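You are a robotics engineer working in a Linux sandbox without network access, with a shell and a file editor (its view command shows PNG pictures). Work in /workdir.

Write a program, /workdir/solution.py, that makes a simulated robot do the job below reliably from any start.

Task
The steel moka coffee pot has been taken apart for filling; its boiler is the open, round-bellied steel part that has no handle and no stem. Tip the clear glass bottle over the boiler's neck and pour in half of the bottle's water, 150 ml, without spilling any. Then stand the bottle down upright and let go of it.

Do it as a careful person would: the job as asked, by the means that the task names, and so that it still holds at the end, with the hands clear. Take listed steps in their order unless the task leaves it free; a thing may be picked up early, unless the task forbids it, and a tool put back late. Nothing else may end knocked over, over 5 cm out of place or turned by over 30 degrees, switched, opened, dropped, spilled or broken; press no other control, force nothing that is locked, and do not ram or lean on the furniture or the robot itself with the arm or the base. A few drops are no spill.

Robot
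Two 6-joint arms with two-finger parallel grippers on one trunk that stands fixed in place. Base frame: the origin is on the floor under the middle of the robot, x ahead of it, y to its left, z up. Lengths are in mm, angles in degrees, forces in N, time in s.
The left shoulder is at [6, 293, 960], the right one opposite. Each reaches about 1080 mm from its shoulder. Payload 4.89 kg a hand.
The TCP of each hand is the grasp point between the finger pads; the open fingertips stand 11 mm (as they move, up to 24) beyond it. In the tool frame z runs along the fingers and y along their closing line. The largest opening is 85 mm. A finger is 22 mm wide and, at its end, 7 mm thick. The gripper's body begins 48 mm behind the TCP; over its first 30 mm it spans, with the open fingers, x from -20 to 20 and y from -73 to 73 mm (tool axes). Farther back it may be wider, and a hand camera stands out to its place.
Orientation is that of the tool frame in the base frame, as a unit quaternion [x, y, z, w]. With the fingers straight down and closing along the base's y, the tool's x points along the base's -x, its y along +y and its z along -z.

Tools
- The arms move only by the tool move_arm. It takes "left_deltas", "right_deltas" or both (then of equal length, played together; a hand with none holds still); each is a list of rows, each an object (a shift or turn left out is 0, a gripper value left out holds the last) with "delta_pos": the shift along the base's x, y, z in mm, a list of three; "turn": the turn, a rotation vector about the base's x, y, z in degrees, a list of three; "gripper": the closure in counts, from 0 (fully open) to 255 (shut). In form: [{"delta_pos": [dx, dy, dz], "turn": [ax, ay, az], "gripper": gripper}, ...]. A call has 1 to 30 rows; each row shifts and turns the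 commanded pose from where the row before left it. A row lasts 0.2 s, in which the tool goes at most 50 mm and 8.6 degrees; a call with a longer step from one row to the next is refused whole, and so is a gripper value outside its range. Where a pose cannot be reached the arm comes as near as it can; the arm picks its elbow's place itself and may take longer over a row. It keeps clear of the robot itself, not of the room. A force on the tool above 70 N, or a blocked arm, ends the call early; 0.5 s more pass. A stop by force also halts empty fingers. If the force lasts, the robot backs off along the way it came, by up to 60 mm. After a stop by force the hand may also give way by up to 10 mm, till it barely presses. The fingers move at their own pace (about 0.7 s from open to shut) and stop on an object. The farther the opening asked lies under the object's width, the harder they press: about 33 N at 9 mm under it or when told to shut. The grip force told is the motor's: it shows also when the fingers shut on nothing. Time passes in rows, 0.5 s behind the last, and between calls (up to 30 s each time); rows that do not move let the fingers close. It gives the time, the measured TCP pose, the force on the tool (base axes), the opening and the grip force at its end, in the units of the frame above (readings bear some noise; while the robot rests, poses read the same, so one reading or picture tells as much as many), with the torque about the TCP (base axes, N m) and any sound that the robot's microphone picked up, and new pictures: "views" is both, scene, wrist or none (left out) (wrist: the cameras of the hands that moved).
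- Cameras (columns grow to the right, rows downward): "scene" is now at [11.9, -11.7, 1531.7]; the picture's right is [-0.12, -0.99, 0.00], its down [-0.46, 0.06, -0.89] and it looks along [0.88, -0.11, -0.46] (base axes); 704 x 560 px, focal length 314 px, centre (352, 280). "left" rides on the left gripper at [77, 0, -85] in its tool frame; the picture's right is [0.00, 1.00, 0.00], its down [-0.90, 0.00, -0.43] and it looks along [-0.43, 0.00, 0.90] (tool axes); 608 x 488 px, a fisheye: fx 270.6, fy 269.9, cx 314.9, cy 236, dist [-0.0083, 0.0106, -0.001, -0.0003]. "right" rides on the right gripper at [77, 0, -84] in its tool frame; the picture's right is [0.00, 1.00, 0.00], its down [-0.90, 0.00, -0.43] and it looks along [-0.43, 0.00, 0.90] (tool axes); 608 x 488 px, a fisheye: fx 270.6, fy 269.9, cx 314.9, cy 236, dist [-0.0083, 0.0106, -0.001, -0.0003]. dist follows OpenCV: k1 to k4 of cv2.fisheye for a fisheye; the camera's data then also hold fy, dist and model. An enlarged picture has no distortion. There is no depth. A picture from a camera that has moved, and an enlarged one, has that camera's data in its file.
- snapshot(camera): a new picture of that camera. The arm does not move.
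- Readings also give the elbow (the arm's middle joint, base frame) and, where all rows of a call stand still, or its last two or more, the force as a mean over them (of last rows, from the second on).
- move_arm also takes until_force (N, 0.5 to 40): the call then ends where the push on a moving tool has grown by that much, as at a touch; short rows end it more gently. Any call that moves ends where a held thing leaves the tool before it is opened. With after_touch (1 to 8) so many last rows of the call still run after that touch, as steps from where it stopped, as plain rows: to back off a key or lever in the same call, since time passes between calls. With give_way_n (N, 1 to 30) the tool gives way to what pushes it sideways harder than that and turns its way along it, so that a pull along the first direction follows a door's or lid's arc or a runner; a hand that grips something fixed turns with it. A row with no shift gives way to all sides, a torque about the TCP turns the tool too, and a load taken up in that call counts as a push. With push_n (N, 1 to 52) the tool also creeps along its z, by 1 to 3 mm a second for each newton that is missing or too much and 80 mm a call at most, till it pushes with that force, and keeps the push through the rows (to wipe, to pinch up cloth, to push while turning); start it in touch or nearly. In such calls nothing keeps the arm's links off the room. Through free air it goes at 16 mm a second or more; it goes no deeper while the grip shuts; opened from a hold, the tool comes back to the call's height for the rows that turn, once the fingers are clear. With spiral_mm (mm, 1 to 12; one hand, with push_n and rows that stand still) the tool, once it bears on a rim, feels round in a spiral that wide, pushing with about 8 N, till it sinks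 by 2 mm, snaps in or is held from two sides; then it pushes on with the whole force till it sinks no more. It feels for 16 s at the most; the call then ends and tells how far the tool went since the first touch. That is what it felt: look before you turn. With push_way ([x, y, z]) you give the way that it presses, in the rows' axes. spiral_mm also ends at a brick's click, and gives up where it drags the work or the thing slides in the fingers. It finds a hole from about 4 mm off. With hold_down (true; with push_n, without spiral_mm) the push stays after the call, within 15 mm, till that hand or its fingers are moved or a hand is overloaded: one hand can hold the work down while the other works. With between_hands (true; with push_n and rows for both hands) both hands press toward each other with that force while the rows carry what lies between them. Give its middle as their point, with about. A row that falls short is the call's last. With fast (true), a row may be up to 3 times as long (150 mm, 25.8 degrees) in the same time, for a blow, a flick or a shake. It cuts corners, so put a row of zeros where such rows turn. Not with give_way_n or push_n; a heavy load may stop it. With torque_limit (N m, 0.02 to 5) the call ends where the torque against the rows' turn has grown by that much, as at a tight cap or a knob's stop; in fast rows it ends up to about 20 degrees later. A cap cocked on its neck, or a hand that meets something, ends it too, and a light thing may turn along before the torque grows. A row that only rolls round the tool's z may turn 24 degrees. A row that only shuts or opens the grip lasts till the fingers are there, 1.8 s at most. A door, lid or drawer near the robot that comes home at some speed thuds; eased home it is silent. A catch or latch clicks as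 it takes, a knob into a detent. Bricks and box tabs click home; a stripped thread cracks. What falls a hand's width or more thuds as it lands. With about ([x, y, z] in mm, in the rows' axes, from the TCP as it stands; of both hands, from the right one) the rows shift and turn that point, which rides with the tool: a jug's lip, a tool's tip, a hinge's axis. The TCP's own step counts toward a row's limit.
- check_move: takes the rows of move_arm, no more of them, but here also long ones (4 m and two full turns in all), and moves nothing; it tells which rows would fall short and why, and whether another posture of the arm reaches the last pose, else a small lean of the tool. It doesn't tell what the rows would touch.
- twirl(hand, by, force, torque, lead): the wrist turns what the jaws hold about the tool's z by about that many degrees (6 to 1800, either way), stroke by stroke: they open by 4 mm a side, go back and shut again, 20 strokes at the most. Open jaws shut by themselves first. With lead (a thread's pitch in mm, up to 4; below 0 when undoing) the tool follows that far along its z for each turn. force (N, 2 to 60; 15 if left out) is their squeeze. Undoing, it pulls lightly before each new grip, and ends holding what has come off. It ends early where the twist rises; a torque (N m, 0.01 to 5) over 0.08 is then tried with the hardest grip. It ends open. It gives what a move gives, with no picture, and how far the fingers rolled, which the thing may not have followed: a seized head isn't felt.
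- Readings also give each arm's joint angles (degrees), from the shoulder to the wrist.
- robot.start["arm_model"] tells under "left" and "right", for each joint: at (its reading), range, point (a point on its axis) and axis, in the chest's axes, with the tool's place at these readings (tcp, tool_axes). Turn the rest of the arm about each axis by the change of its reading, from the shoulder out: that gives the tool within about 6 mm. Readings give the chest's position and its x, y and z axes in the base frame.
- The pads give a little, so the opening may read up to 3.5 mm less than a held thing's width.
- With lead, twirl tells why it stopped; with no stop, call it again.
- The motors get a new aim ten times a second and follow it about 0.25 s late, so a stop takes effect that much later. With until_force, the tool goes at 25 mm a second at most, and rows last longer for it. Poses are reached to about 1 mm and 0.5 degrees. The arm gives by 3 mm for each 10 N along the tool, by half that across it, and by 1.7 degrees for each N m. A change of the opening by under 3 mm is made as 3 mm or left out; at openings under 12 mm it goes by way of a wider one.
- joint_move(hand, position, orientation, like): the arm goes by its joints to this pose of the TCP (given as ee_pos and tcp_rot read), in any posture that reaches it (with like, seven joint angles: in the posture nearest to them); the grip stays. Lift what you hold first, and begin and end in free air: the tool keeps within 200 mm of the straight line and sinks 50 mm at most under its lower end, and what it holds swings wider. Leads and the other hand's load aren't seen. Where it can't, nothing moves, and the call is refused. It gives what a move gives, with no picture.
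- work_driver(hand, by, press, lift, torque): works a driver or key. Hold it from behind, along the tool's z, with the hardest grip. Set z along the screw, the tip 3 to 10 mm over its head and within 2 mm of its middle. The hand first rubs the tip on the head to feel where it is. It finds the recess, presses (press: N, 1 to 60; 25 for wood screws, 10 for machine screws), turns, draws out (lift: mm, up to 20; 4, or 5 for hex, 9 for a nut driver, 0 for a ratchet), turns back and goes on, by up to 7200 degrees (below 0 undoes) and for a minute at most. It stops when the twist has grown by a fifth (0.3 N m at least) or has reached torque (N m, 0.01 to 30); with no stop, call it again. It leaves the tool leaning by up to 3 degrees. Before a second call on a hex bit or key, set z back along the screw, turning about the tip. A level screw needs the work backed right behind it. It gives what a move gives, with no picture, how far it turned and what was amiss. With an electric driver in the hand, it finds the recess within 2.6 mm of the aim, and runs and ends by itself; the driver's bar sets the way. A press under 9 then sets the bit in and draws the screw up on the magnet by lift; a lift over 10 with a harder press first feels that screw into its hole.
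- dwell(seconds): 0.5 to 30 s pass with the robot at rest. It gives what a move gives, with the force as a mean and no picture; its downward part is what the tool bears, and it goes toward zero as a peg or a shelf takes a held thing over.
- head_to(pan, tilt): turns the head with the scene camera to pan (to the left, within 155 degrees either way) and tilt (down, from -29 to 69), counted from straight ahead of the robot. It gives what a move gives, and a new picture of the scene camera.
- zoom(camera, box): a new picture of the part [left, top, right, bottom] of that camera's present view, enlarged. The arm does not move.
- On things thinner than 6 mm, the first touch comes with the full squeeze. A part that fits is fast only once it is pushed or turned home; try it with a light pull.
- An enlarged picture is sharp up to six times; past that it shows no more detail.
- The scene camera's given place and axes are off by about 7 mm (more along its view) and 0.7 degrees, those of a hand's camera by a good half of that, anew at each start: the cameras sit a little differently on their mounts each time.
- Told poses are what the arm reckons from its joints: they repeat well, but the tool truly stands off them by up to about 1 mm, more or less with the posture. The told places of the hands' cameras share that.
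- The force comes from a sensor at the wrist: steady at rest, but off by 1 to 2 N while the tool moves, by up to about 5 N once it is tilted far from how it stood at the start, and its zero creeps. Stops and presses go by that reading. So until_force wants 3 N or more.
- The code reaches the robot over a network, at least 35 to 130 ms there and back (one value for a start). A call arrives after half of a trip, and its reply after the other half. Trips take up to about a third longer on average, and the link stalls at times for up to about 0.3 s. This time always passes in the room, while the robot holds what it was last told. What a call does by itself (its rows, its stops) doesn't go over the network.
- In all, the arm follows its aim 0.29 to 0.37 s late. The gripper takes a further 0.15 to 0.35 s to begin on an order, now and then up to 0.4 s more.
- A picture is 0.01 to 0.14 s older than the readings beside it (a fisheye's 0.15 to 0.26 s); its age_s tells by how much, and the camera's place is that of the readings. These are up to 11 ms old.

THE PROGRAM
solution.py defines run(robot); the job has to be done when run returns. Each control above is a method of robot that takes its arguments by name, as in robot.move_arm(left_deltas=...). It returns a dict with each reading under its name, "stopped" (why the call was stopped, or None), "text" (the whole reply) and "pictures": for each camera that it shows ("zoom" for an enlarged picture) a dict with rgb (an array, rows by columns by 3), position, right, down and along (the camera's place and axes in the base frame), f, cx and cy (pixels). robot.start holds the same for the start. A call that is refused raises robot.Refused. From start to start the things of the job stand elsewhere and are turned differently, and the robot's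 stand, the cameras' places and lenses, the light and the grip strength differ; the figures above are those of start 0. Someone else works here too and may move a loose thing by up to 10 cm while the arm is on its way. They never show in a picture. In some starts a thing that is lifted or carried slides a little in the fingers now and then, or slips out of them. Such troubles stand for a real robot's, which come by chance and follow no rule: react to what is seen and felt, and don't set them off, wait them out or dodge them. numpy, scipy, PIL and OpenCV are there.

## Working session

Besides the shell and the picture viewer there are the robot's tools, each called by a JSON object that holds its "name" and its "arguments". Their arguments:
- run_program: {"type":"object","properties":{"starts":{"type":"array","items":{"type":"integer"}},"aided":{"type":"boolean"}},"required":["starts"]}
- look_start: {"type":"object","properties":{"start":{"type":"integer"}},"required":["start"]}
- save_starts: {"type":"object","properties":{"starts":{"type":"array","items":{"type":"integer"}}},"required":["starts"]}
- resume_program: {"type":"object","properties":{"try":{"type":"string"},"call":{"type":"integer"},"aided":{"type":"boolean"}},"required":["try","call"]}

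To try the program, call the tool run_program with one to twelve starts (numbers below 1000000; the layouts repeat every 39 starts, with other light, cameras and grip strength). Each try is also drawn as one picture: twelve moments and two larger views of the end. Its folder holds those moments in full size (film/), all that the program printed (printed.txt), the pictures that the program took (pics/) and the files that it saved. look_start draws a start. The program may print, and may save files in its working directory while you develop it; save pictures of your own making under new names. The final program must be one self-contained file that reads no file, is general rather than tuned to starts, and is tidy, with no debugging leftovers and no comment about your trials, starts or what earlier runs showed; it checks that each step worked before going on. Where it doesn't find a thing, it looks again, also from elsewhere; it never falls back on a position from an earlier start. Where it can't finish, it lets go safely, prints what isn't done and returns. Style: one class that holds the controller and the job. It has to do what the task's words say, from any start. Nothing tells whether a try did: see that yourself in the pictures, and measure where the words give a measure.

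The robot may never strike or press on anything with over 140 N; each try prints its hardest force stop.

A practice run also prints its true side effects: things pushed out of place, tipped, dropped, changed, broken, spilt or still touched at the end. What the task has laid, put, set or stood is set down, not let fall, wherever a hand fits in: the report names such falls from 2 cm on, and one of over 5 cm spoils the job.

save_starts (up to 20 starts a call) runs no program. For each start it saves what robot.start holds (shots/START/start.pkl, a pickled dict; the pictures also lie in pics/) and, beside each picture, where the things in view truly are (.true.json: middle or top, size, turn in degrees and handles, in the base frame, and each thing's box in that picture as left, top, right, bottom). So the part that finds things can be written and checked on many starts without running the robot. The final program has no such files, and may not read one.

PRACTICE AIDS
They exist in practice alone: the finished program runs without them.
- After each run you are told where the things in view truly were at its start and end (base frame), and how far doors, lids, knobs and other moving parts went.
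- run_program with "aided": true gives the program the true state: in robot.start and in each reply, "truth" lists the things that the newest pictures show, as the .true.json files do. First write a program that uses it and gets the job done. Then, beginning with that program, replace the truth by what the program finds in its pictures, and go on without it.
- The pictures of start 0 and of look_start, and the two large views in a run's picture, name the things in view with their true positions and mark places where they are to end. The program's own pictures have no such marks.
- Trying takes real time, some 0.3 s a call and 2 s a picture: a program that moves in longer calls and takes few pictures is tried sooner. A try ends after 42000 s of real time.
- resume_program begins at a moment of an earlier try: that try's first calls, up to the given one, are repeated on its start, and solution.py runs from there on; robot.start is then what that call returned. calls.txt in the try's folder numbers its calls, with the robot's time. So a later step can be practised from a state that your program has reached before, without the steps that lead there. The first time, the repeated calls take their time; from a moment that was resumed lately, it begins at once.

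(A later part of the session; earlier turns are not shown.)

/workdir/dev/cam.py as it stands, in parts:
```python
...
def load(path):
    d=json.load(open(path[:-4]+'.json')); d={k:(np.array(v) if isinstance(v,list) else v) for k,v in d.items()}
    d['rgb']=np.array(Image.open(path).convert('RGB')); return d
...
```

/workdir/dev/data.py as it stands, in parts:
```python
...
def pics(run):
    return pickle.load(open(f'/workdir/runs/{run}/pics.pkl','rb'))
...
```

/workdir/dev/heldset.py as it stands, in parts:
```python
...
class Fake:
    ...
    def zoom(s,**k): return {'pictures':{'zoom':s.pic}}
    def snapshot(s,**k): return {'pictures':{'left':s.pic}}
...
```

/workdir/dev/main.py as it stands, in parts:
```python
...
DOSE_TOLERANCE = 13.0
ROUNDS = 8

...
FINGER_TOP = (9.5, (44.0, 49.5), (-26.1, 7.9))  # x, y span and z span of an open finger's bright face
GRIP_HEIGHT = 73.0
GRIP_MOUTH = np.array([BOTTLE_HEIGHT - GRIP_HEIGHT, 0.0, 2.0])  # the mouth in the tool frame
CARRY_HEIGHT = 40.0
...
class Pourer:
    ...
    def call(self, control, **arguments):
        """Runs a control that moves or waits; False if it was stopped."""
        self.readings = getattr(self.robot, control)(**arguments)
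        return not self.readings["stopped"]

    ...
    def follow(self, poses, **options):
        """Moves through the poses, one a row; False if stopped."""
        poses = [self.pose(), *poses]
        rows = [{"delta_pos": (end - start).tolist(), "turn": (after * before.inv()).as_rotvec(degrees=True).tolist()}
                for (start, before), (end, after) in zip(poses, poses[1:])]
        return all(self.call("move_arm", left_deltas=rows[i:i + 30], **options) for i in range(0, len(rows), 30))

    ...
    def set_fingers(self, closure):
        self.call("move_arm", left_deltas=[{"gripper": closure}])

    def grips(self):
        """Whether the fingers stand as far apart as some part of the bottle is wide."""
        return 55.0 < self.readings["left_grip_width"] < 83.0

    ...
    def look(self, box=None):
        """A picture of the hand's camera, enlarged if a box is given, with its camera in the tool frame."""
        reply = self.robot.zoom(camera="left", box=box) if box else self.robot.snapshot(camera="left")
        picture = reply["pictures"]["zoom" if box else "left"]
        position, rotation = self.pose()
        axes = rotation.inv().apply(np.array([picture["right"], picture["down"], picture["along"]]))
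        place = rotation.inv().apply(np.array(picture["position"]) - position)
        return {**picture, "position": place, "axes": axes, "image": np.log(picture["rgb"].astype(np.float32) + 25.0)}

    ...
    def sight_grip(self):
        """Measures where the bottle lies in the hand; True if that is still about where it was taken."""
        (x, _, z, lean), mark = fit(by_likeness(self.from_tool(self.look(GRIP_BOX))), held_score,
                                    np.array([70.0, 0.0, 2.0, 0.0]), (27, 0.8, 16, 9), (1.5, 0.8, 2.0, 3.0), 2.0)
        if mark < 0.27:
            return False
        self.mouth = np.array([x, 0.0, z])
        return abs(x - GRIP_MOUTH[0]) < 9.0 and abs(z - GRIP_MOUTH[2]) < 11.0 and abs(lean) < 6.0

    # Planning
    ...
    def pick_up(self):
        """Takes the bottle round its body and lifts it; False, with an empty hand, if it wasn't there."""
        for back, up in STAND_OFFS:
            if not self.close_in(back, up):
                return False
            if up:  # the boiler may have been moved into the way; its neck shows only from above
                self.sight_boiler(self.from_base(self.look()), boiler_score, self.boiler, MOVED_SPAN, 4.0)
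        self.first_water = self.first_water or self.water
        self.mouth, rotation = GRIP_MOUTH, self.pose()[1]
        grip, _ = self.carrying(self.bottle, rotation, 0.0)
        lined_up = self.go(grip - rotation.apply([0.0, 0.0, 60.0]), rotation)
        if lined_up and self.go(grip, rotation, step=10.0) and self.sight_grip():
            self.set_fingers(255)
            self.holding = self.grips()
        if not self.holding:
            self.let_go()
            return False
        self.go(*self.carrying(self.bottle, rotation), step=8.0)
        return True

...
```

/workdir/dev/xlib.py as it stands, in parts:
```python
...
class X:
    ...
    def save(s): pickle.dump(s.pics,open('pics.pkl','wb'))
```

View /workdir/runs/014_start33/film.png

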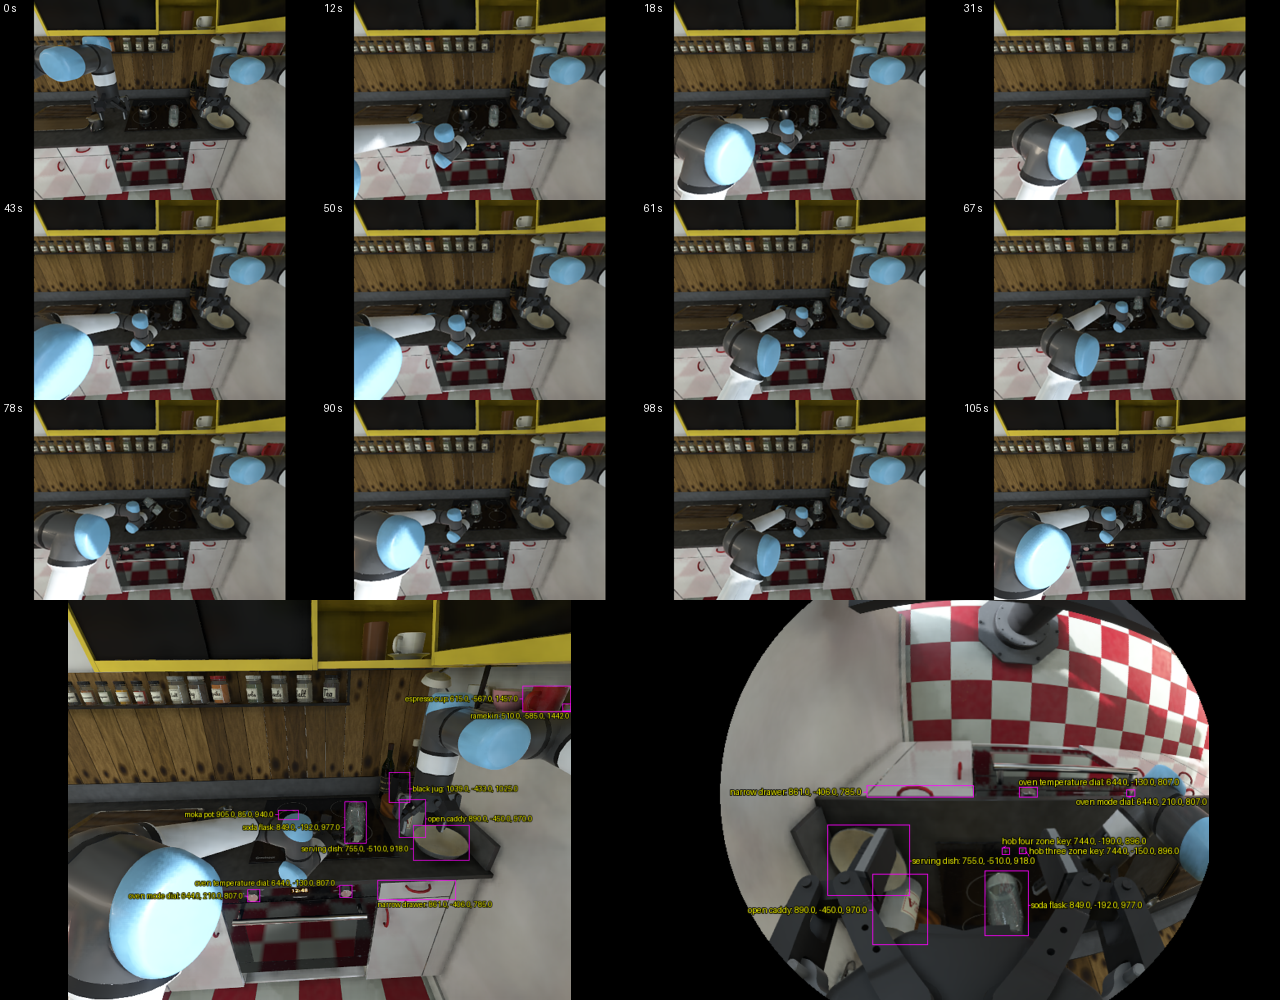

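```bash
cd /workdir/runs/014_start33/pics; mkdir -p /tmp/v; python - <<'EOF'
from PIL import Image, ImageDraw
import json
names=['014_zoom','017_zoom','021_zoom','022_zoom','026_zoom','034_zoom','037_zoom','051_zoom']
W=Image.new('RGB',(4*380,2*420))
for i,n in enumerate(names):
    im=Image.open(n+'.png').convert('RGB'); im.thumbnail((380,420)); ImageDraw.Draw(im).text((4,4),n,fill='yellow')
    W.paste(im,(i%4*380,i//4*420))
    print(n,json.load(open(n+'.json')).get('position'))
W.save('/tmp/v/a.png')
EOF
```

```text
014_zoom [651.9, -55.6, 1045.4]
017_zoom [711.2, -98.1, 1044.5]
021_zoom [712.0, -100.8, 1086.0]
022_zoom [712.6, -100.3, 1085.4]
026_zoom [730.6, -102.5, 1085.5]
034_zoom [492.6, 96.2, 1252.0]
037_zoom [599.5, -12.3, 1115.8]
051_zoom [781.7, -141.8, 1085.4]
```

View /tmp/v/a.png

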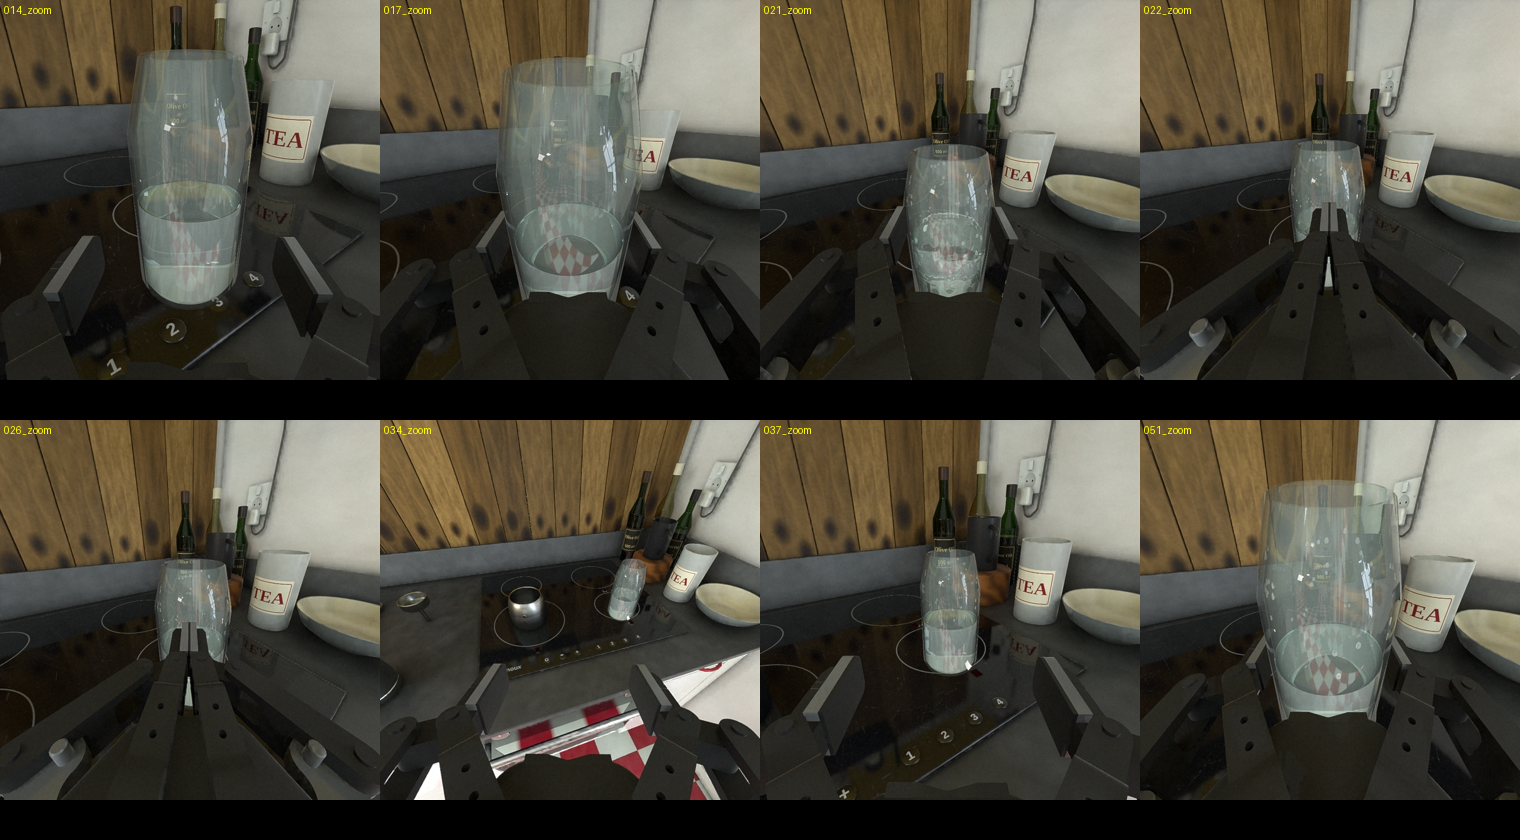

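```bash
cd /workdir/dev; cp main.py main_v3.py; cat ../runs/01[123]_start*/log.txt ../runs/008_start*/log.txt | grep -oE " w[0-9]+\.[0-9] " | sort | uniq -c; python - <<'EOF'
s=open('main.py').read()
def rep(a,b):
    global s
    assert s.count(a)==1,a
    s=s.replace(a,b)
rep('''GRIP_HEIGHT = 73.0
''','''GRIP_CLOSURE = 66  # gives the full squeeze, but does not shut on a bottle that has slipped out
GRIP_HEIGHT = 73.0
''')
rep('''        """Moves through the poses, one a row; False if stopped."""
''','''        """Moves through the poses, one a row; False if stopped. A hand that has lost the bottle stays put."""
        if self.holding and not self.grips():
            return False
''')
rep('''        """Whether the fingers stand as far apart as some part of the bottle is wide."""
        return 55.0 < self''','''        """Whether the fingers stand about as far apart as the bottle is wide."""
        return 71.0 < self''')
rep('''        reply = self.robot.zoom(camera="left", box=box) if box else self.robot.snapshot(camera="left")
        picture = reply["pictures"]["zoom" if box else "left"]
''','''        self.readings = self.robot.zoom(camera="left", box=box) if box else self.robot.snapshot(camera="left")
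        picture = self.readings["pictures"]["zoom" if box else "left"]
''')
rep("self.set_fingers(255)","self.set_fingers(GRIP_CLOSURE)")
open('main.py','w').write(s)
EOF
cat main.py wrap.py > ../solution.py
```

```text
     14  w75.8 
     63  w75.9 
    149  w76.0 
      7  w76.1 
     47  w76.2 
     12  w76.3 
      3  w76.4 
      2  w76.5 
      3  w76.6 
     10  w76.7 
     43  w76.8 
      9  w76.9 
      5  w77.0 
     24  w77.1 
     11  w77.2 
     17  w77.5 
     15  w77.6 
     11  w77.7 
      2  w77.9 
     13  w78.9 
     12  w79.2 
     35  w79.5 
     20  w79.6 
      3  w79.9 
     44  w85.0 
    231  w85.1 
    168  w85.2 
    159  w85.3 
```

{"name": "run_program", "arguments": {"starts": [33], "aided": true}}

```text
start 33: the program crashed; ended at 6 s after 3 calls; force stops 0; side effects: none; picture: runs/015_start33/film.png
truly, at the start (base frame, mm): soda flask middle [780.0, -150.0, 977.0], turned 180.0 degrees; moka pot middle [905.0, 85.0, 940.0], turned -105.0 degrees; ramekin middle [510.0, -585.0, 1442.0], turned 180.0 degrees; hob four zone key middle [744.0, -190.0, 896.0], slid to -0.0 (shut 0.0, open 2.0); espresso cup middle [615.0, -567.0, 1457.0], turned 105.0 degrees; oven temperature dial middle [644.0, -130.0, 807.0], turned to 0.0 degrees (shut 0.0, open 260.0)
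truly, at the end (base frame, mm): soda flask middle [780.0, -150.0, 977.0], turned 180.0 degrees; moka pot middle [905.0, 85.0, 940.0], turned -105.0 degrees; hob power key middle [744.0, 70.0, 896.0], slid to -0.0 (shut 0.0, open 2.0); hob minus key middle [744.0, 30.0, 896.0], slid to -0.0 (shut 0.0, open 2.0); hob plus key middle [744.0, -10.0, 896.0], slid to -0.0 (shut 0.0, open 2.0); hob one zone key middle [744.0, -70.0, 896.0], slid to -0.0 (shut 0.0, open 2.0); hob two zone key middle [744.0, -110.0, 896.0], slid to -0.0 (shut 0.0, open 2.0); oven mode dial middle [644.0, 210.0, 807.0], turned to 0.0 degrees (shut 0.0, open 270.0); ramekin middle [510.0, -585.0, 1442.0], turned 180.0 degrees; hob three zone key middle [744.0, -150.0, 894.0], slid to 1.5 (shut 0.0, open 2.0); hob four zone key middle [744.0, -190.0, 896.0], slid to -0.0 (shut 0.0, open 2.0); oven temperature dial middle [644.0, -130.0, 807.0], turned to 0.0 degrees (shut 0.0, open 260.0); espresso cup middle [615.0, -567.0, 1457.0], turned 105.0 degrees
truly, parts that move: hob four zone key slides from 0 (shut) to 2 (open) mm: -0 at the start, -0 to -0 on the way, -0 at the end; oven temperature dial turns from 0 (shut) to 260 (open) degrees: 0 at the start, 0 to 0 on the way, 0 at the end; hob power key slides from 0 (shut) to 2 (open) mm: -0 at the start, -0 to -0 on the way, -0 at the end; hob minus key slides from 0 (shut) to 2 (open) mm: -0 at the start, -0 to -0 on the way, -0 at the end; hob plus key slides from 0 (shut) to 2 (open) mm: -0 at the start, -0 to -0 on the way, -0 at the end; oven mode dial turns from 0 (shut) to 270 (open) degrees: 0 at the start, 0 to 0 on the way, 0 at the end; moka pot lid turns from 0 (shut) to 105 (open) degrees: -0 at the start, -0 to -0 on the way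, -0 at the end; hob one zone key slides from 0 (shut) to 2 (open) mm: -0 at the start, -0 to -0 on the way, -0 at the end
rounds 0 fails []
Traceback (most recent call last):
  File "solution.py", line 657, in run
    job.run()
    ~~~~~~~^^
  File "solution.py", line 573, in run
    self.do_job()
    ~~~~~~~~~~~^^
  File "solution.py", line 559, in do_job
    self.survey()
    ~~~~~~~~~~~^^
  File "solution.py", line 643, in traced
    result = method(self, *a, **k)
  File "solution.py", line 461, in survey
    view = self.look_past_fingers(WIDE_BOX)
  File "solution.py", line 374, in look_past_fingers
    view = self.look(box)
  File "solution.py", line 357, in look
    position, rotation = self.pose()
                         ~~~~~~~~~^^
  File "solution.py", line 318, in pose
    return np.array(self.readings["left_ee_pos"]), Rotation.from_quat(self.readings["left_tcp_rot"])
                    ~~~~~~~~~~~~~^^^^^^^^^^^^^^^
KeyError: 'left_ee_pos'
```

```bash
cd /workdir/dev; python - <<'EOF'
s=open('main.py').read()
def rep(a,b):
    global s
    assert s.count(a)==1,a
    s=s.replace(a,b)
rep('''        self.readings = self.robot.zoom(camera="left", box=box) if box else self.robot.snapshot(camera="left")
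        picture = self.readings["pictures"]["zoom" if box else "left"]
''','''        reply = self.robot.zoom(camera="left", box=box) if box else self.robot.snapshot(camera="left")
        picture = reply["pictures"]["zoom" if box else "left"]
''')
rep('''        if mark < 0.27:
            return False
        self.mouth = np.array([x, 0.0, z])
        return abs(x - GRIP_MOUTH[0]) < 9.0 and abs(z - GRIP_MOUTH[2]) < 11.0 and abs(lean) < 6.0
''','''        if mark > 0.27:
            self.mouth = np.array([x, 0.0, z])
            if abs(x - GRIP_MOUTH[0]) < 9.0 and abs(z - GRIP_MOUTH[2]) < 11.0 and abs(lean) < 6.0:
                return True
        self.call("dwell", seconds=0.5)  # a new reading of the fingers tells whether it is still held
        return False
''')
open('main.py','w').write(s)
EOF
diff main_v3.py main.py; cat main.py wrap.py > ../solution.py
```

```text
38a39
> GRIP_CLOSURE = 66  # gives the full squeeze, but does not shut on a bottle that has slipped out
320c321,323
<         """Moves through the poses, one a row; False if stopped."""
---
>         """Moves through the poses, one a row; False if stopped. A hand that has lost the bottle stays put."""
>         if self.holding and not self.grips():
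>             return False
345,346c348,349
<         """Whether the fingers stand as far apart as some part of the bottle is wide."""
<         return 55.0 < self.readings["left_grip_width"] < 83.0
---
>         """Whether the fingers stand about as far apart as the bottle is wide."""
>         return 71.0 < self.readings["left_grip_width"] < 83.0
398,401c401,406
<         if mark < 0.27:
<             return False
<         self.mouth = np.array([x, 0.0, z])
<         return abs(x - GRIP_MOUTH[0]) < 9.0 and abs(z - GRIP_MOUTH[2]) < 11.0 and abs(lean) < 6.0
---
>         if mark > 0.27:
>             self.mouth = np.array([x, 0.0, z])
>             if abs(x - GRIP_MOUTH[0]) < 9.0 and abs(z - GRIP_MOUTH[2]) < 11.0 and abs(lean) < 6.0:
>                 return True
>         self.call("dwell", seconds=0.5)  # a new reading of the fingers tells whether it is still held
>         return False
491c496
<             self.set_fingers(255)
---
>             self.set_fingers(GRIP_CLOSURE)
```

{"name": "run_program", "arguments": {"starts": [33,53], "aided": true}}

```text
start 33: the program ran to its end; ended at 303 s after 197 calls; force stops 0; side effects: none; picture: runs/016_start33/film.png
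truly, at the start (base frame, mm): soda flask middle [780.0, -150.0, 977.0], turned 180.0 degrees; moka pot middle [905.0, 85.0, 940.0], turned -105.0 degrees; ramekin middle [510.0, -585.0, 1442.0], turned 180.0 degrees; hob four zone key middle [744.0, -190.0, 896.0], slid to -0.0 (shut 0.0, open 2.0); espresso cup middle [615.0, -567.0, 1457.0], turned 105.0 degrees; oven temperature dial middle [644.0, -130.0, 807.0], turned to 0.0 degrees (shut 0.0, open 260.0)
truly, at the end (base frame, mm): soda flask middle [815.0, -161.0, 977.0], turned -180.0 degrees; moka pot middle [905.0, 85.0, 940.0], turned -105.0 degrees; hob three zone key middle [744.0, -150.0, 896.0], slid to -0.0 (shut 0.0, open 2.0); hob four zone key middle [744.0, -190.0, 896.0], slid to -0.0 (shut 0.0, open 2.0); oven temperature dial middle [644.0, -130.0, 807.0], turned to 0.0 degrees (shut 0.0, open 260.0); oven mode dial middle [644.0, 210.0, 807.0], turned to 0.0 degrees (shut 0.0, open 270.0); ramekin middle [510.0, -585.0, 1442.0], turned 180.0 degrees; espresso cup middle [615.0, -567.0, 1457.0], turned 105.0 degrees; open caddy middle [890.0, -450.0, 970.0], turned -170.0 degrees; narrow drawer middle [861.0, -406.0, 785.0], slid to 0.0 (shut 0.0, open 405.0); serving dish middle [755.0, -510.0, 918.0], turned 180.0 degrees
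truly, parts that move: hob four zone key slides from 0 (shut) to 2 (open) mm: -0 at the start, -0 to -0 on the way, -0 at the end; oven temperature dial turns from 0 (shut) to 260 (open) degrees: 0 at the start, 0 to 0 on the way, 0 at the end; hob power key slides from 0 (shut) to 2 (open) mm: -0 at the start, -0 to -0 on the way, -0 at the end; hob minus key slides from 0 (shut) to 2 (open) mm: -0 at the start, -0 to -0 on the way, -0 at the end; hob plus key slides from 0 (shut) to 2 (open) mm: -0 at the start, -0 to -0 on the way, -0 at the end; oven mode dial turns from 0 (shut) to 270 (open) degrees: 0 at the start, 0 to 0 on the way, 0 at the end; moka pot lid turns from 0 (shut) to 105 (open) degrees: -0 at the start, -0 to -0 on the way, -0 at the end; hob one zone key slides from 0 (shut) to 2 (open) mm: -0 at the start, -0 to -0 on the way, -0 at the end
Done: poured 145 of 302 ml; the bottle stands upright.
rounds 6 fails ['aim']

start 53: the program ran to its end; ended at 62 s after 38 calls; force stops 0; side effects: none; picture: runs/016_start53/film.png
truly, at the start (base frame, mm): soda flask middle [780.0, -200.0, 977.0], turned 180.0 degrees; moka pot middle [914.0, -37.0, 940.0], turned 68.0 degrees; hob four zone key middle [744.0, -240.0, 896.0], slid to -0.0 (shut 0.0, open 2.0); hob two zone key middle [744.0, -160.0, 896.0], slid to -0.0 (shut 0.0, open 2.0)
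truly, at the end (base frame, mm): soda flask middle [801.0, -203.0, 977.0], turned 178.0 degrees; moka pot middle [914.0, -37.0, 940.0], turned 68.0 degrees; hob two zone key middle [744.0, -160.0, 896.0], slid to -0.0 (shut 0.0, open 2.0); hob three zone key middle [744.0, -200.0, 896.0], slid to -0.0 (shut 0.0, open 2.0); hob four zone key middle [744.0, -240.0, 896.0], slid to -0.0 (shut 0.0, open 2.0); oven temperature dial middle [644.0, -180.0, 807.0], turned to 0.0 degrees (shut 0.0, open 260.0); oven mode dial middle [644.0, 160.0, 807.0], turned to -0.0 degrees (shut 0.0, open 270.0); open caddy middle [851.0, -500.0, 970.0], turned -170.0 degrees; espresso cup middle [615.0, -617.0, 1457.0], turned 105.0 degrees
truly, parts that move: hob four zone key slides from 0 (shut) to 2 (open) mm: -0 at the start, -0 to -0 on the way, -0 at the end; hob two zone key slides from 0 (shut) to 2 (open) mm: -0 at the start, -0 to -0 on the way, -0 at the end; hob power key slides from 0 (shut) to 2 (open) mm: -0 at the start, -0 to -0 on the way, -0 at the end; oven mode dial turns from 0 (shut) to 270 (open) degrees: -0 at the start, -0 to -0 on the way, -0 at the end; moka pot lid turns from 0 (shut) to 105 (open) degrees: -0 at the start, -0 to -0 on the way, -0 at the end; oven temperature dial turns from 0 (shut) to 260 (open) degrees: 0 at the start, 0 to 0 on the way, 0 at the end; hob minus key slides from 0 (shut) to 2 (open) mm: -0 at the start, -0 to -0 on the way, -0 at the end; hob plus key slides from 0 (shut) to 2 (open) mm: -0 at the start, -0 to -0 on the way, -0 at the end
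Done: poured 157 of 304 ml; the bottle stands upright.
rounds 1 fails []
```

```bash
cd /workdir/runs; cut -c1-260 016_start33/log.txt | sed -n '18,62p'; echo; grep -E "held|move_arm|dwell|^[<>]" 016_start53/log.txt | cut -c1-150 | sed -n '10,34p'
```

```text
      fit standing #3 [ 780.2 -150.5  896.2] 0.65 err [ 0.2 -0.5  0.2] water 303
      fit standing #3 [ 780.3 -150.7  896.2] 0.65 err [ 0.3 -0.7  0.2] water 302
      fit boiler #4 [904.2  83.8 898.2] 0.46 err [-0.8 -1.2  2.2]
> close_in
    10 move_arm n4 t19.1 p[ 719.8 -105.2  969.1] w85.1 f[-5.4 -4.7  1.5] 
      fit fingers #5 [-2.9  0.6 -2.4] 0.54 
      fit standing #5 [ 780.3 -150.7  895.8] 0.66 err [ 0.3 -0.7 -0.2] water 302
      fit standing #5 [ 780.4 -150.7  895.6] 0.66 err [ 0.4 -0.7 -0.4] water 302
    12 move_arm n1 t21.4 p[ 730.1 -115.1  968.5] w85.1 f[-5.1 -4.6  2. ] 
    13 move_arm n6 t23.3 p[ 778.7 -149.5  968.5] w85.1 f[-4.6 -4.9  2. ] 
      fit held #6 [88.6  0.   1.6 -0.3] 0.45 true [89.5 -0.3  1.4]
    15 move_arm n1 t25.7 p[ 778.8 -149.3  968.7] w76.0 f[-4.7 -4.5  1.2] 
    16 move_arm n6 t27.6 p[ 779.7 -150.  1008.4] w76.0 f[-5.1 -5.4 -3.1] 
> pour
      fit held #7 [62.4  0.1  3.8 -0.3] 0.52 true [62.6 -0.4  3.9]
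    18 dwell n0 t29.9 p[ 779.6 -150.  1008.4] w76.0 f[-4.7 -4.9 -3.1] 
> put_down
      fit held #8 [62.5  0.   4.  -0.3] 0.52 true [62.6 -0.5  3.9]
    20 dwell n0 t32.2 p[ 779.6 -150.  1008.4] w76.0 f[-4.7 -4.9 -3.3] 
    21 move_arm n2 t33.3 p[ 779.6 -149.8 1035.5] w76.0 f[-4.7 -4.8 -3.3] 
    22 move_arm n2 t34.4 p[ 798.9 -148.6 1035. ] w76.0 f[-5.4 -5.6 -2.4] 
      fit held #9 [62.4 -0.1  3.8 -0.3] 0.50 true [62.   0.1  3.8]
    24 dwell n0 t36.7 p[ 798.8 -148.6 1035.1] w76.0 f[-5.  -5.1 -2.8] 
    25 move_arm n16 t40.5 p[ 799.1 -148.9  995.6] w76.0 f[-4.4 -4.6 -1.2] stopped in row 16 (left hand): the force on the tool changed by as much as was asked; the commanded pose now lies on the row's line, as far along as the tool got
> let_go
    26 move_arm n1 t41.8 p[ 799.  -148.9  995.7] w85.1 f[-5.2 -4.7  1.9] 
    27 move_arm n5 t43.5 p[ 738.9 -106.1  995.5] w85.1 f[-4.6 -4.8  1.7] 
> close_in
    28 move_arm n2 t44.7 p[ 741.  -107.3  969.3] w85.1 f[-5.4 -4.6  1.5] 
      fit fingers #10 [-2.9  1.2 -2.9] 0.53 
      fit standing #10 [ 802.6 -151.3  895.6] 0.65 err [ 0.6 -0.3 -0.4] water 302
      fit standing #10 [ 802.5 -151.1  895.8] 0.66 err [ 0.5 -0.1 -0.2] water 302
    30 move_arm n7 t48.0 p[ 692.6  -72.2 1038.3] w85.1 f[-4.6 -5.4  1.5] 
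> survey
    31 move_arm n7 t50.1 p[ 539.8   79.8 1150.6] w85.1 f[-2.8 -2.7  0.8] 
      fit fingers #11 [-3.3  0.8 -1.8] 0.55 
      fit standing #11 [ 802.6 -149.4  896.8] 0.74 err [0.6 1.6 0.8] water 303
      fit standing #11 [ 802.5 -149.4  896.9] 0.74 err [0.5 1.6 0.9] water 303
      fit boiler #11 [909.4  85.2 894.3] 0.68 err [ 4.4  0.2 -1.7]
> pick_up
> close_in
    33 move_arm n7 t54.1 p[ 622.5  -21.5 1040.1] w85.1 f[-4.9 -4.4  2. ] 
      fit fingers #12 [-2.7  1.2 -2.7] 0.55 
      fit standing #12 [ 802.8 -150.9  896.5] 0.68 err [0.8 0.1 0.5] water 303
      fit standing #12 [ 802.7 -150.8  896.5] 0.68 err [0.7 0.2 0.5] water 304

    12 move_arm n1 t19.2 p[ 730.9 -161.3  966.7] w85.0 f[-9.   3.6  1.9] 
    13 move_arm n7 t21.3 p[ 777.9 -200.2  968. ] w85.0 f[-9.4  3.9  1.1] 
      fit held #6 [88.  -1.4  2.6 -0.3] 0.48 true [90.  -1.5  1.5]
    15 move_arm n1 t23.8 p[ 778.  -200.1  968. ] w76.6 f[-9.4  4.7  1.4] 
    16 move_arm n6 t25.7 p[ 777.7 -199.3 1007.3] w76.6 f[-9.   2.9 -3.6] 
> pour
      fit held #7 [89.  -0.2  2.2  0. ] 0.39 true [90.7 -0.3  1.4]
> aim
    18 move_arm n6 t28.7 p[ 793.3 -121.1 1006.5] w76.6 f[-9.   3.  -3.6] 
      fit held #8 [88.9 -0.4  3.4  0.6] 0.45 true [90.5 -0.2  1.9]
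> aim
    21 move_arm n13 t34.1 p[ 858.1 -111.6 1016.5] w75.9 f[-9.3  3.5 -3.5] 
      fit held #10 [88.8 -0.8  3.   0. ] 0.45 true [90.   0.5  2.1]
    24 move_arm n1 t36.3 p[ 856.8 -110.6 1018.7] w75.9 f[-9.6  3.2 -3.9] 
    25 move_arm n20 t41.0 p[ 856.1 -112.3 1018.4] w75.9 f[-9.6  3.2 -2.3] 
> put_down
      fit held #12 [84.1 -0.7  1.4 -0.9] 0.45 true [85.2  0.3  2.4]
    27 move_arm n13 t45.3 p[ 789.7 -121.1 1011.2] w75.9 f[-9.1  3.1 -2. ] 
      fit held #13 [79.1 -0.1  2.   0. ] 0.46 true [80.8 -0.   1.6]
    29 dwell n0 t47.4 p[ 789.8 -121.5 1011.7] w75.9 f[-9.7  3.6 -1.8] 
    30 move_arm n1 t48.3 p[ 789.8 -121.6 1017.4] w75.9 f[-9.3  3.5 -2.3] 
    31 move_arm n6 t50.2 p[ 796.4 -199.6 1016.4] w75.9 f[-9.5  4.3 -2.3] 
      fit held #14 [80.  -0.3 -0.6 -1.8] 0.52 true [80.6 -0.7  1.5]
    33 move_arm n17 t55.0 p[ 797.4 -200.7  977.9] w75.9 f[-8.9  2.8 -1.2] stopped in row 16 (left hand): the force on the tool changed by as much as w
> let_go
```

```bash
cd /workdir/runs; grep -E "held|^> (pick_up|pour|put_down|aim|let_go)|^<|stopped|w7[0-9]\.|w6[0-9]\." 016_start33/log.txt | cut -c1-135 | sed 's/stopped in row.*as much.*/touch/' | awk '/held|^[<>]|stopped|touch|w6/ || /move_arm n6 /' ; python - <<'EOF'
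import pickle,glob
for d in ['016_start33','016_start53','013_start53','013_start60','013_start59','012_start41']:
    P=pickle.load(open(d+'/pics.pkl','rb'))
    print(d,[(round(p[3]['left_grip_width'],1),round(p[3]['left_grip_force'],1)) for p in P if p[3]['left_grip_width']<84][:8])
EOF
```

```text
> pick_up
      fit held #6 [88.6  0.   1.6 -0.3] 0.45 true [89.5 -0.3  1.4]
    16 move_arm n6 t27.6 p[ 779.7 -150.  1008.4] w76.0 f[-5.1 -5.4 -3.1] 
> pour
      fit held #7 [62.4  0.1  3.8 -0.3] 0.52 true [62.6 -0.4  3.9]
> put_down
      fit held #8 [62.5  0.   4.  -0.3] 0.52 true [62.6 -0.5  3.9]
      fit held #9 [62.4 -0.1  3.8 -0.3] 0.50 true [62.   0.1  3.8]
    25 move_arm n16 t40.5 p[ 799.1 -148.9  995.6] w76.0 f[-4.4 -4.6 -1.2] stopped in row 16 (left hand): the force on the tool changed 
> let_go
> pick_up
      fit held #17 [87.7 -1.3  0.4 -0.6] 0.44 true [88.7 -0.9  1.6]
    45 move_arm n6 t69.8 p[ 802.2 -150.5 1011. ] w76.0 f[-5.6 -3.3  2. ] 
> pour
      fit held #18 [47.2  0.4  5.8  0.9] 0.50 true [47.   0.5  5.2]
> put_down
      fit held #19 [47.2  0.3  6.   0.9] 0.51 true [47.   0.4  5.2]
      fit held #20 [47.3  0.   5.4  0.6] 0.50 true [46.8  0.1  5. ]
    54 move_arm n16 t82.5 p[ 797.6 -149.1 1011.1] w76.0 f[-4.9 -4.9 -1.9] stopped in row 15 (left hand): the force on the tool changed 
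> let_go
> pick_up
      fit held #28 [89.3 -0.4  1.4 -0.3] 0.42 true [90.1 -1.1  1.6]
    74 move_arm n6 t113.9 p[ 801.8 -152.9 1008.4] w76.0 f[-4.6 -4.7 -2.7] 
> pour
      fit held #29 [89.2  0.9  2.  -0.3] 0.39 true [89.6  0.2  1.7]
> aim
      fit held #30 [84.8  0.5 -1.2 -1.5] 0.48 true [85.9  0.1  1. ]
> aim
      fit held #32 [76.8  0.7 -2.2 -2.4] 0.44 true [75.6 -0.4  1.7]
< aim False
> put_down
      fit held #33 [76.6  0.7 -2.  -2.1] 0.44 true [76.1  0.3  1.6]
      fit held #34 [71.3  1.   1.   0. ] 0.42 true [70.2  0.6  2.2]
      fit held #35 [69.7  2.1 -0.8 -4.8] 0.37 true [70.2  0.4  2.4]
    91 move_arm n16 t142.5 p[ 801.6 -152.5  990.4] w76.0 f[-4.1 -5.  -1.7] stopped in row 15 (left hand): the force on the tool changed
> let_go
> pick_up
      fit held #44 [88.2 -0.7  0.4 -1.2] 0.42 true [88.9 -0.4  1.3]
    113 move_arm n6 t174.2 p[ 810.2 -156.4 1009.5] w76.5 f[-5.1 -4.8 -3.4] 
> pour
      fit held #45 [54.7  0.   2.8  0. ] 0.49 true [54.5  0.3  2.4]
> put_down
      fit held #46 [54.9 -0.2  3.   0. ] 0.49 true [54.6  0.1  2.4]
      fit held #47 [37.2  0.2  4.2  0.9] 0.24 true [24.8 -0.7  3.1]
    122 move_arm n17 t184.8 p[ 807.8 -154.7 1033.4] w73.3 f[-4.9 -4.6 -1.7] stopped in row 6 (left hand): the force on the tool changed
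    123 move_arm n13 t185.9 p[ 807.7 -154.8 1033.4] w73.3 f[-5.1 -4.9 -1.3] stopped in row 3 (left hand): the force on the tool changed
    124 move_arm n13 t187.1 p[ 807.7 -154.8 1033.4] w73.3 f[-5.  -4.9 -1.8] stopped in row 2 (left hand): the force on the tool changed
    125 move_arm n13 t188.2 p[ 807.7 -154.8 1033.4] w73.3 f[-4.7 -4.7 -1.2] stopped in row 3 (left hand): the force on the tool changed
> let_go
> pick_up
      fit held #55 [89.5  0.1  0.4 -0.9] 0.43 true [89.6  0.2  1.7]
    145 move_arm n6 t218.9 p[ 810.3 -157.  1010.5] w77.1 f[-5.3 -3.1  3.5] 
> pour
      fit held #56 [47.8 -0.1  6.6  0.3] 0.51 true [47.5 -0.3  5.6]
> put_down
      fit held #57 [47.8  0.   6.8  0.3] 0.50 true [47.5  0.4  5. ]
      fit held #58 [48.2  0.   6.   0.6] 0.52 true [48.3  0.8  4.8]
    154 move_arm n17 t232.0 p[ 805.  -154.1 1011.8] w76.0 f[-5.4 -4.7 -1.4] stopped in row 16 (left hand): the force on the tool change
> let_go
> pick_up
      fit held #66 [88.8 -0.4  1.2 -0.6] 0.42 true [89.2 -0.7  2.3]
    174 move_arm n6 t262.8 p[ 808.9 -157.4 1008.5] w76.0 f[-4.9 -4.5 -3.3] 
> pour
      fit held #67 [89.4  0.4  0.8 -0.9] 0.37 true [89.5  0.1  2.6]
> aim
      fit held #68 [89.4  0.2  2.   0. ] 0.49 true [89.4  0.1  2.3]
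> aim
      fit held #70 [89.5  0.   1.4 -0.6] 0.50 true [89.4 -0.7  2.2]
> put_down
      fit held #72 [85.9 -0.6 -1.  -2.1] 0.47 true [85.3 -0.8  2. ]
      fit held #73 [85.6  0.  -0.2 -1.2] 0.49 true [85.8 -0.8  2.2]
      fit held #74 [82.2  0.  -2.8 -3. ] 0.39 true [82.1  0.4  1.5]
    190 move_arm n15 t292.9 p[ 811.2 -158.6  977.3] w76.0 f[-4.2 -5.6  0.7] stopped in row 14 (left hand): the force on the tool change
> let_go
016_start33 [(76.0, 45.0), (76.0, 45.0), (76.0, 45.3), (76.0, 38.8), (76.0, 44.6), (76.0, 44.8), (76.0, 45.3), (76.0, 44.6)]
016_start53 [(76.6, 43.4), (76.6, 42.3), (76.6, 42.3), (75.9, 42.9), (75.9, 42.9), (75.9, 42.3), (75.9, 42.6), (75.9, 43.0)]
013_start53 [(75.9, 42.8), (75.9, 42.8), (75.9, 42.5), (75.9, 42.4), (75.9, 42.0), (75.9, 42.0), (75.9, 41.9), (75.9, 41.9)]
013_start60 [(76.8, 27.8), (76.8, 27.4), (76.8, 27.4), (76.8, 28.3), (76.8, 28.3), (76.8, 27.7), (76.1, 25.6), (76.1, 25.2)]
013_start59 [(76.4, 19.8), (76.4, 19.2), (76.4, 19.2), (76.0, 19.2), (76.0, 19.2), (76.0, 20.2), (76.0, 19.2), (76.0, 19.1)]
012_start41 [(76.0, 26.2), (76.0, 26.2), (76.0, 26.7), (76.0, 27.1), (76.0, 27.5), (76.0, 27.5), (76.0, 26.6), (76.0, 26.6)]
```

```bash
cd /workdir/dev; python scan.py 008 011 012 013 | grep slide | cut -c1-150; sed -i 's/^ROUNDS = 8/ROUNDS = 14/' main.py; cat main.py wrap.py > ../solution.py; cat >> ../solution.py <<'EOF'

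_run0 = run


def run(robot):
    _run0(robot)
    r = robot.move_arm(left_deltas=[{"gripper": GRIP_CLOSURE}])
    print("empty width", r["left_grip_width"], "slides", [l.split("[")[1].split()[0] for l in _LOG if "fit held" in l])
EOF
```

```text
008_start15 slide 32@pour; slide 3@put_down
008_start17 slide 3@aim
008_start18 slide 5@put_down
008_start25 slide 4@put_down; < close_in False
011_start2 slide 4@aim
011_start3 slide 5@aim
011_start6 slide 4@put_down
011_start9 slide 3@aim; slide 4@aim; slide 9@put_down; slide 4@put_down
012_start41 slide 14@pour; slide 4@put_down; slide 5@put_down; slide 7@put_down
012_start46 slide 3@aim; slide 7@put_down
012_start49 slide 7@aim
012_start51 slide 4@aim; slide 8@put_down
013_start53 slide 21@pour; slide 5@put_down
013_start59 slide 5@put_down
013_start60 slide 6@put_down
013_start62 slide 9@aim
013_start63 slide 7@put_down
```

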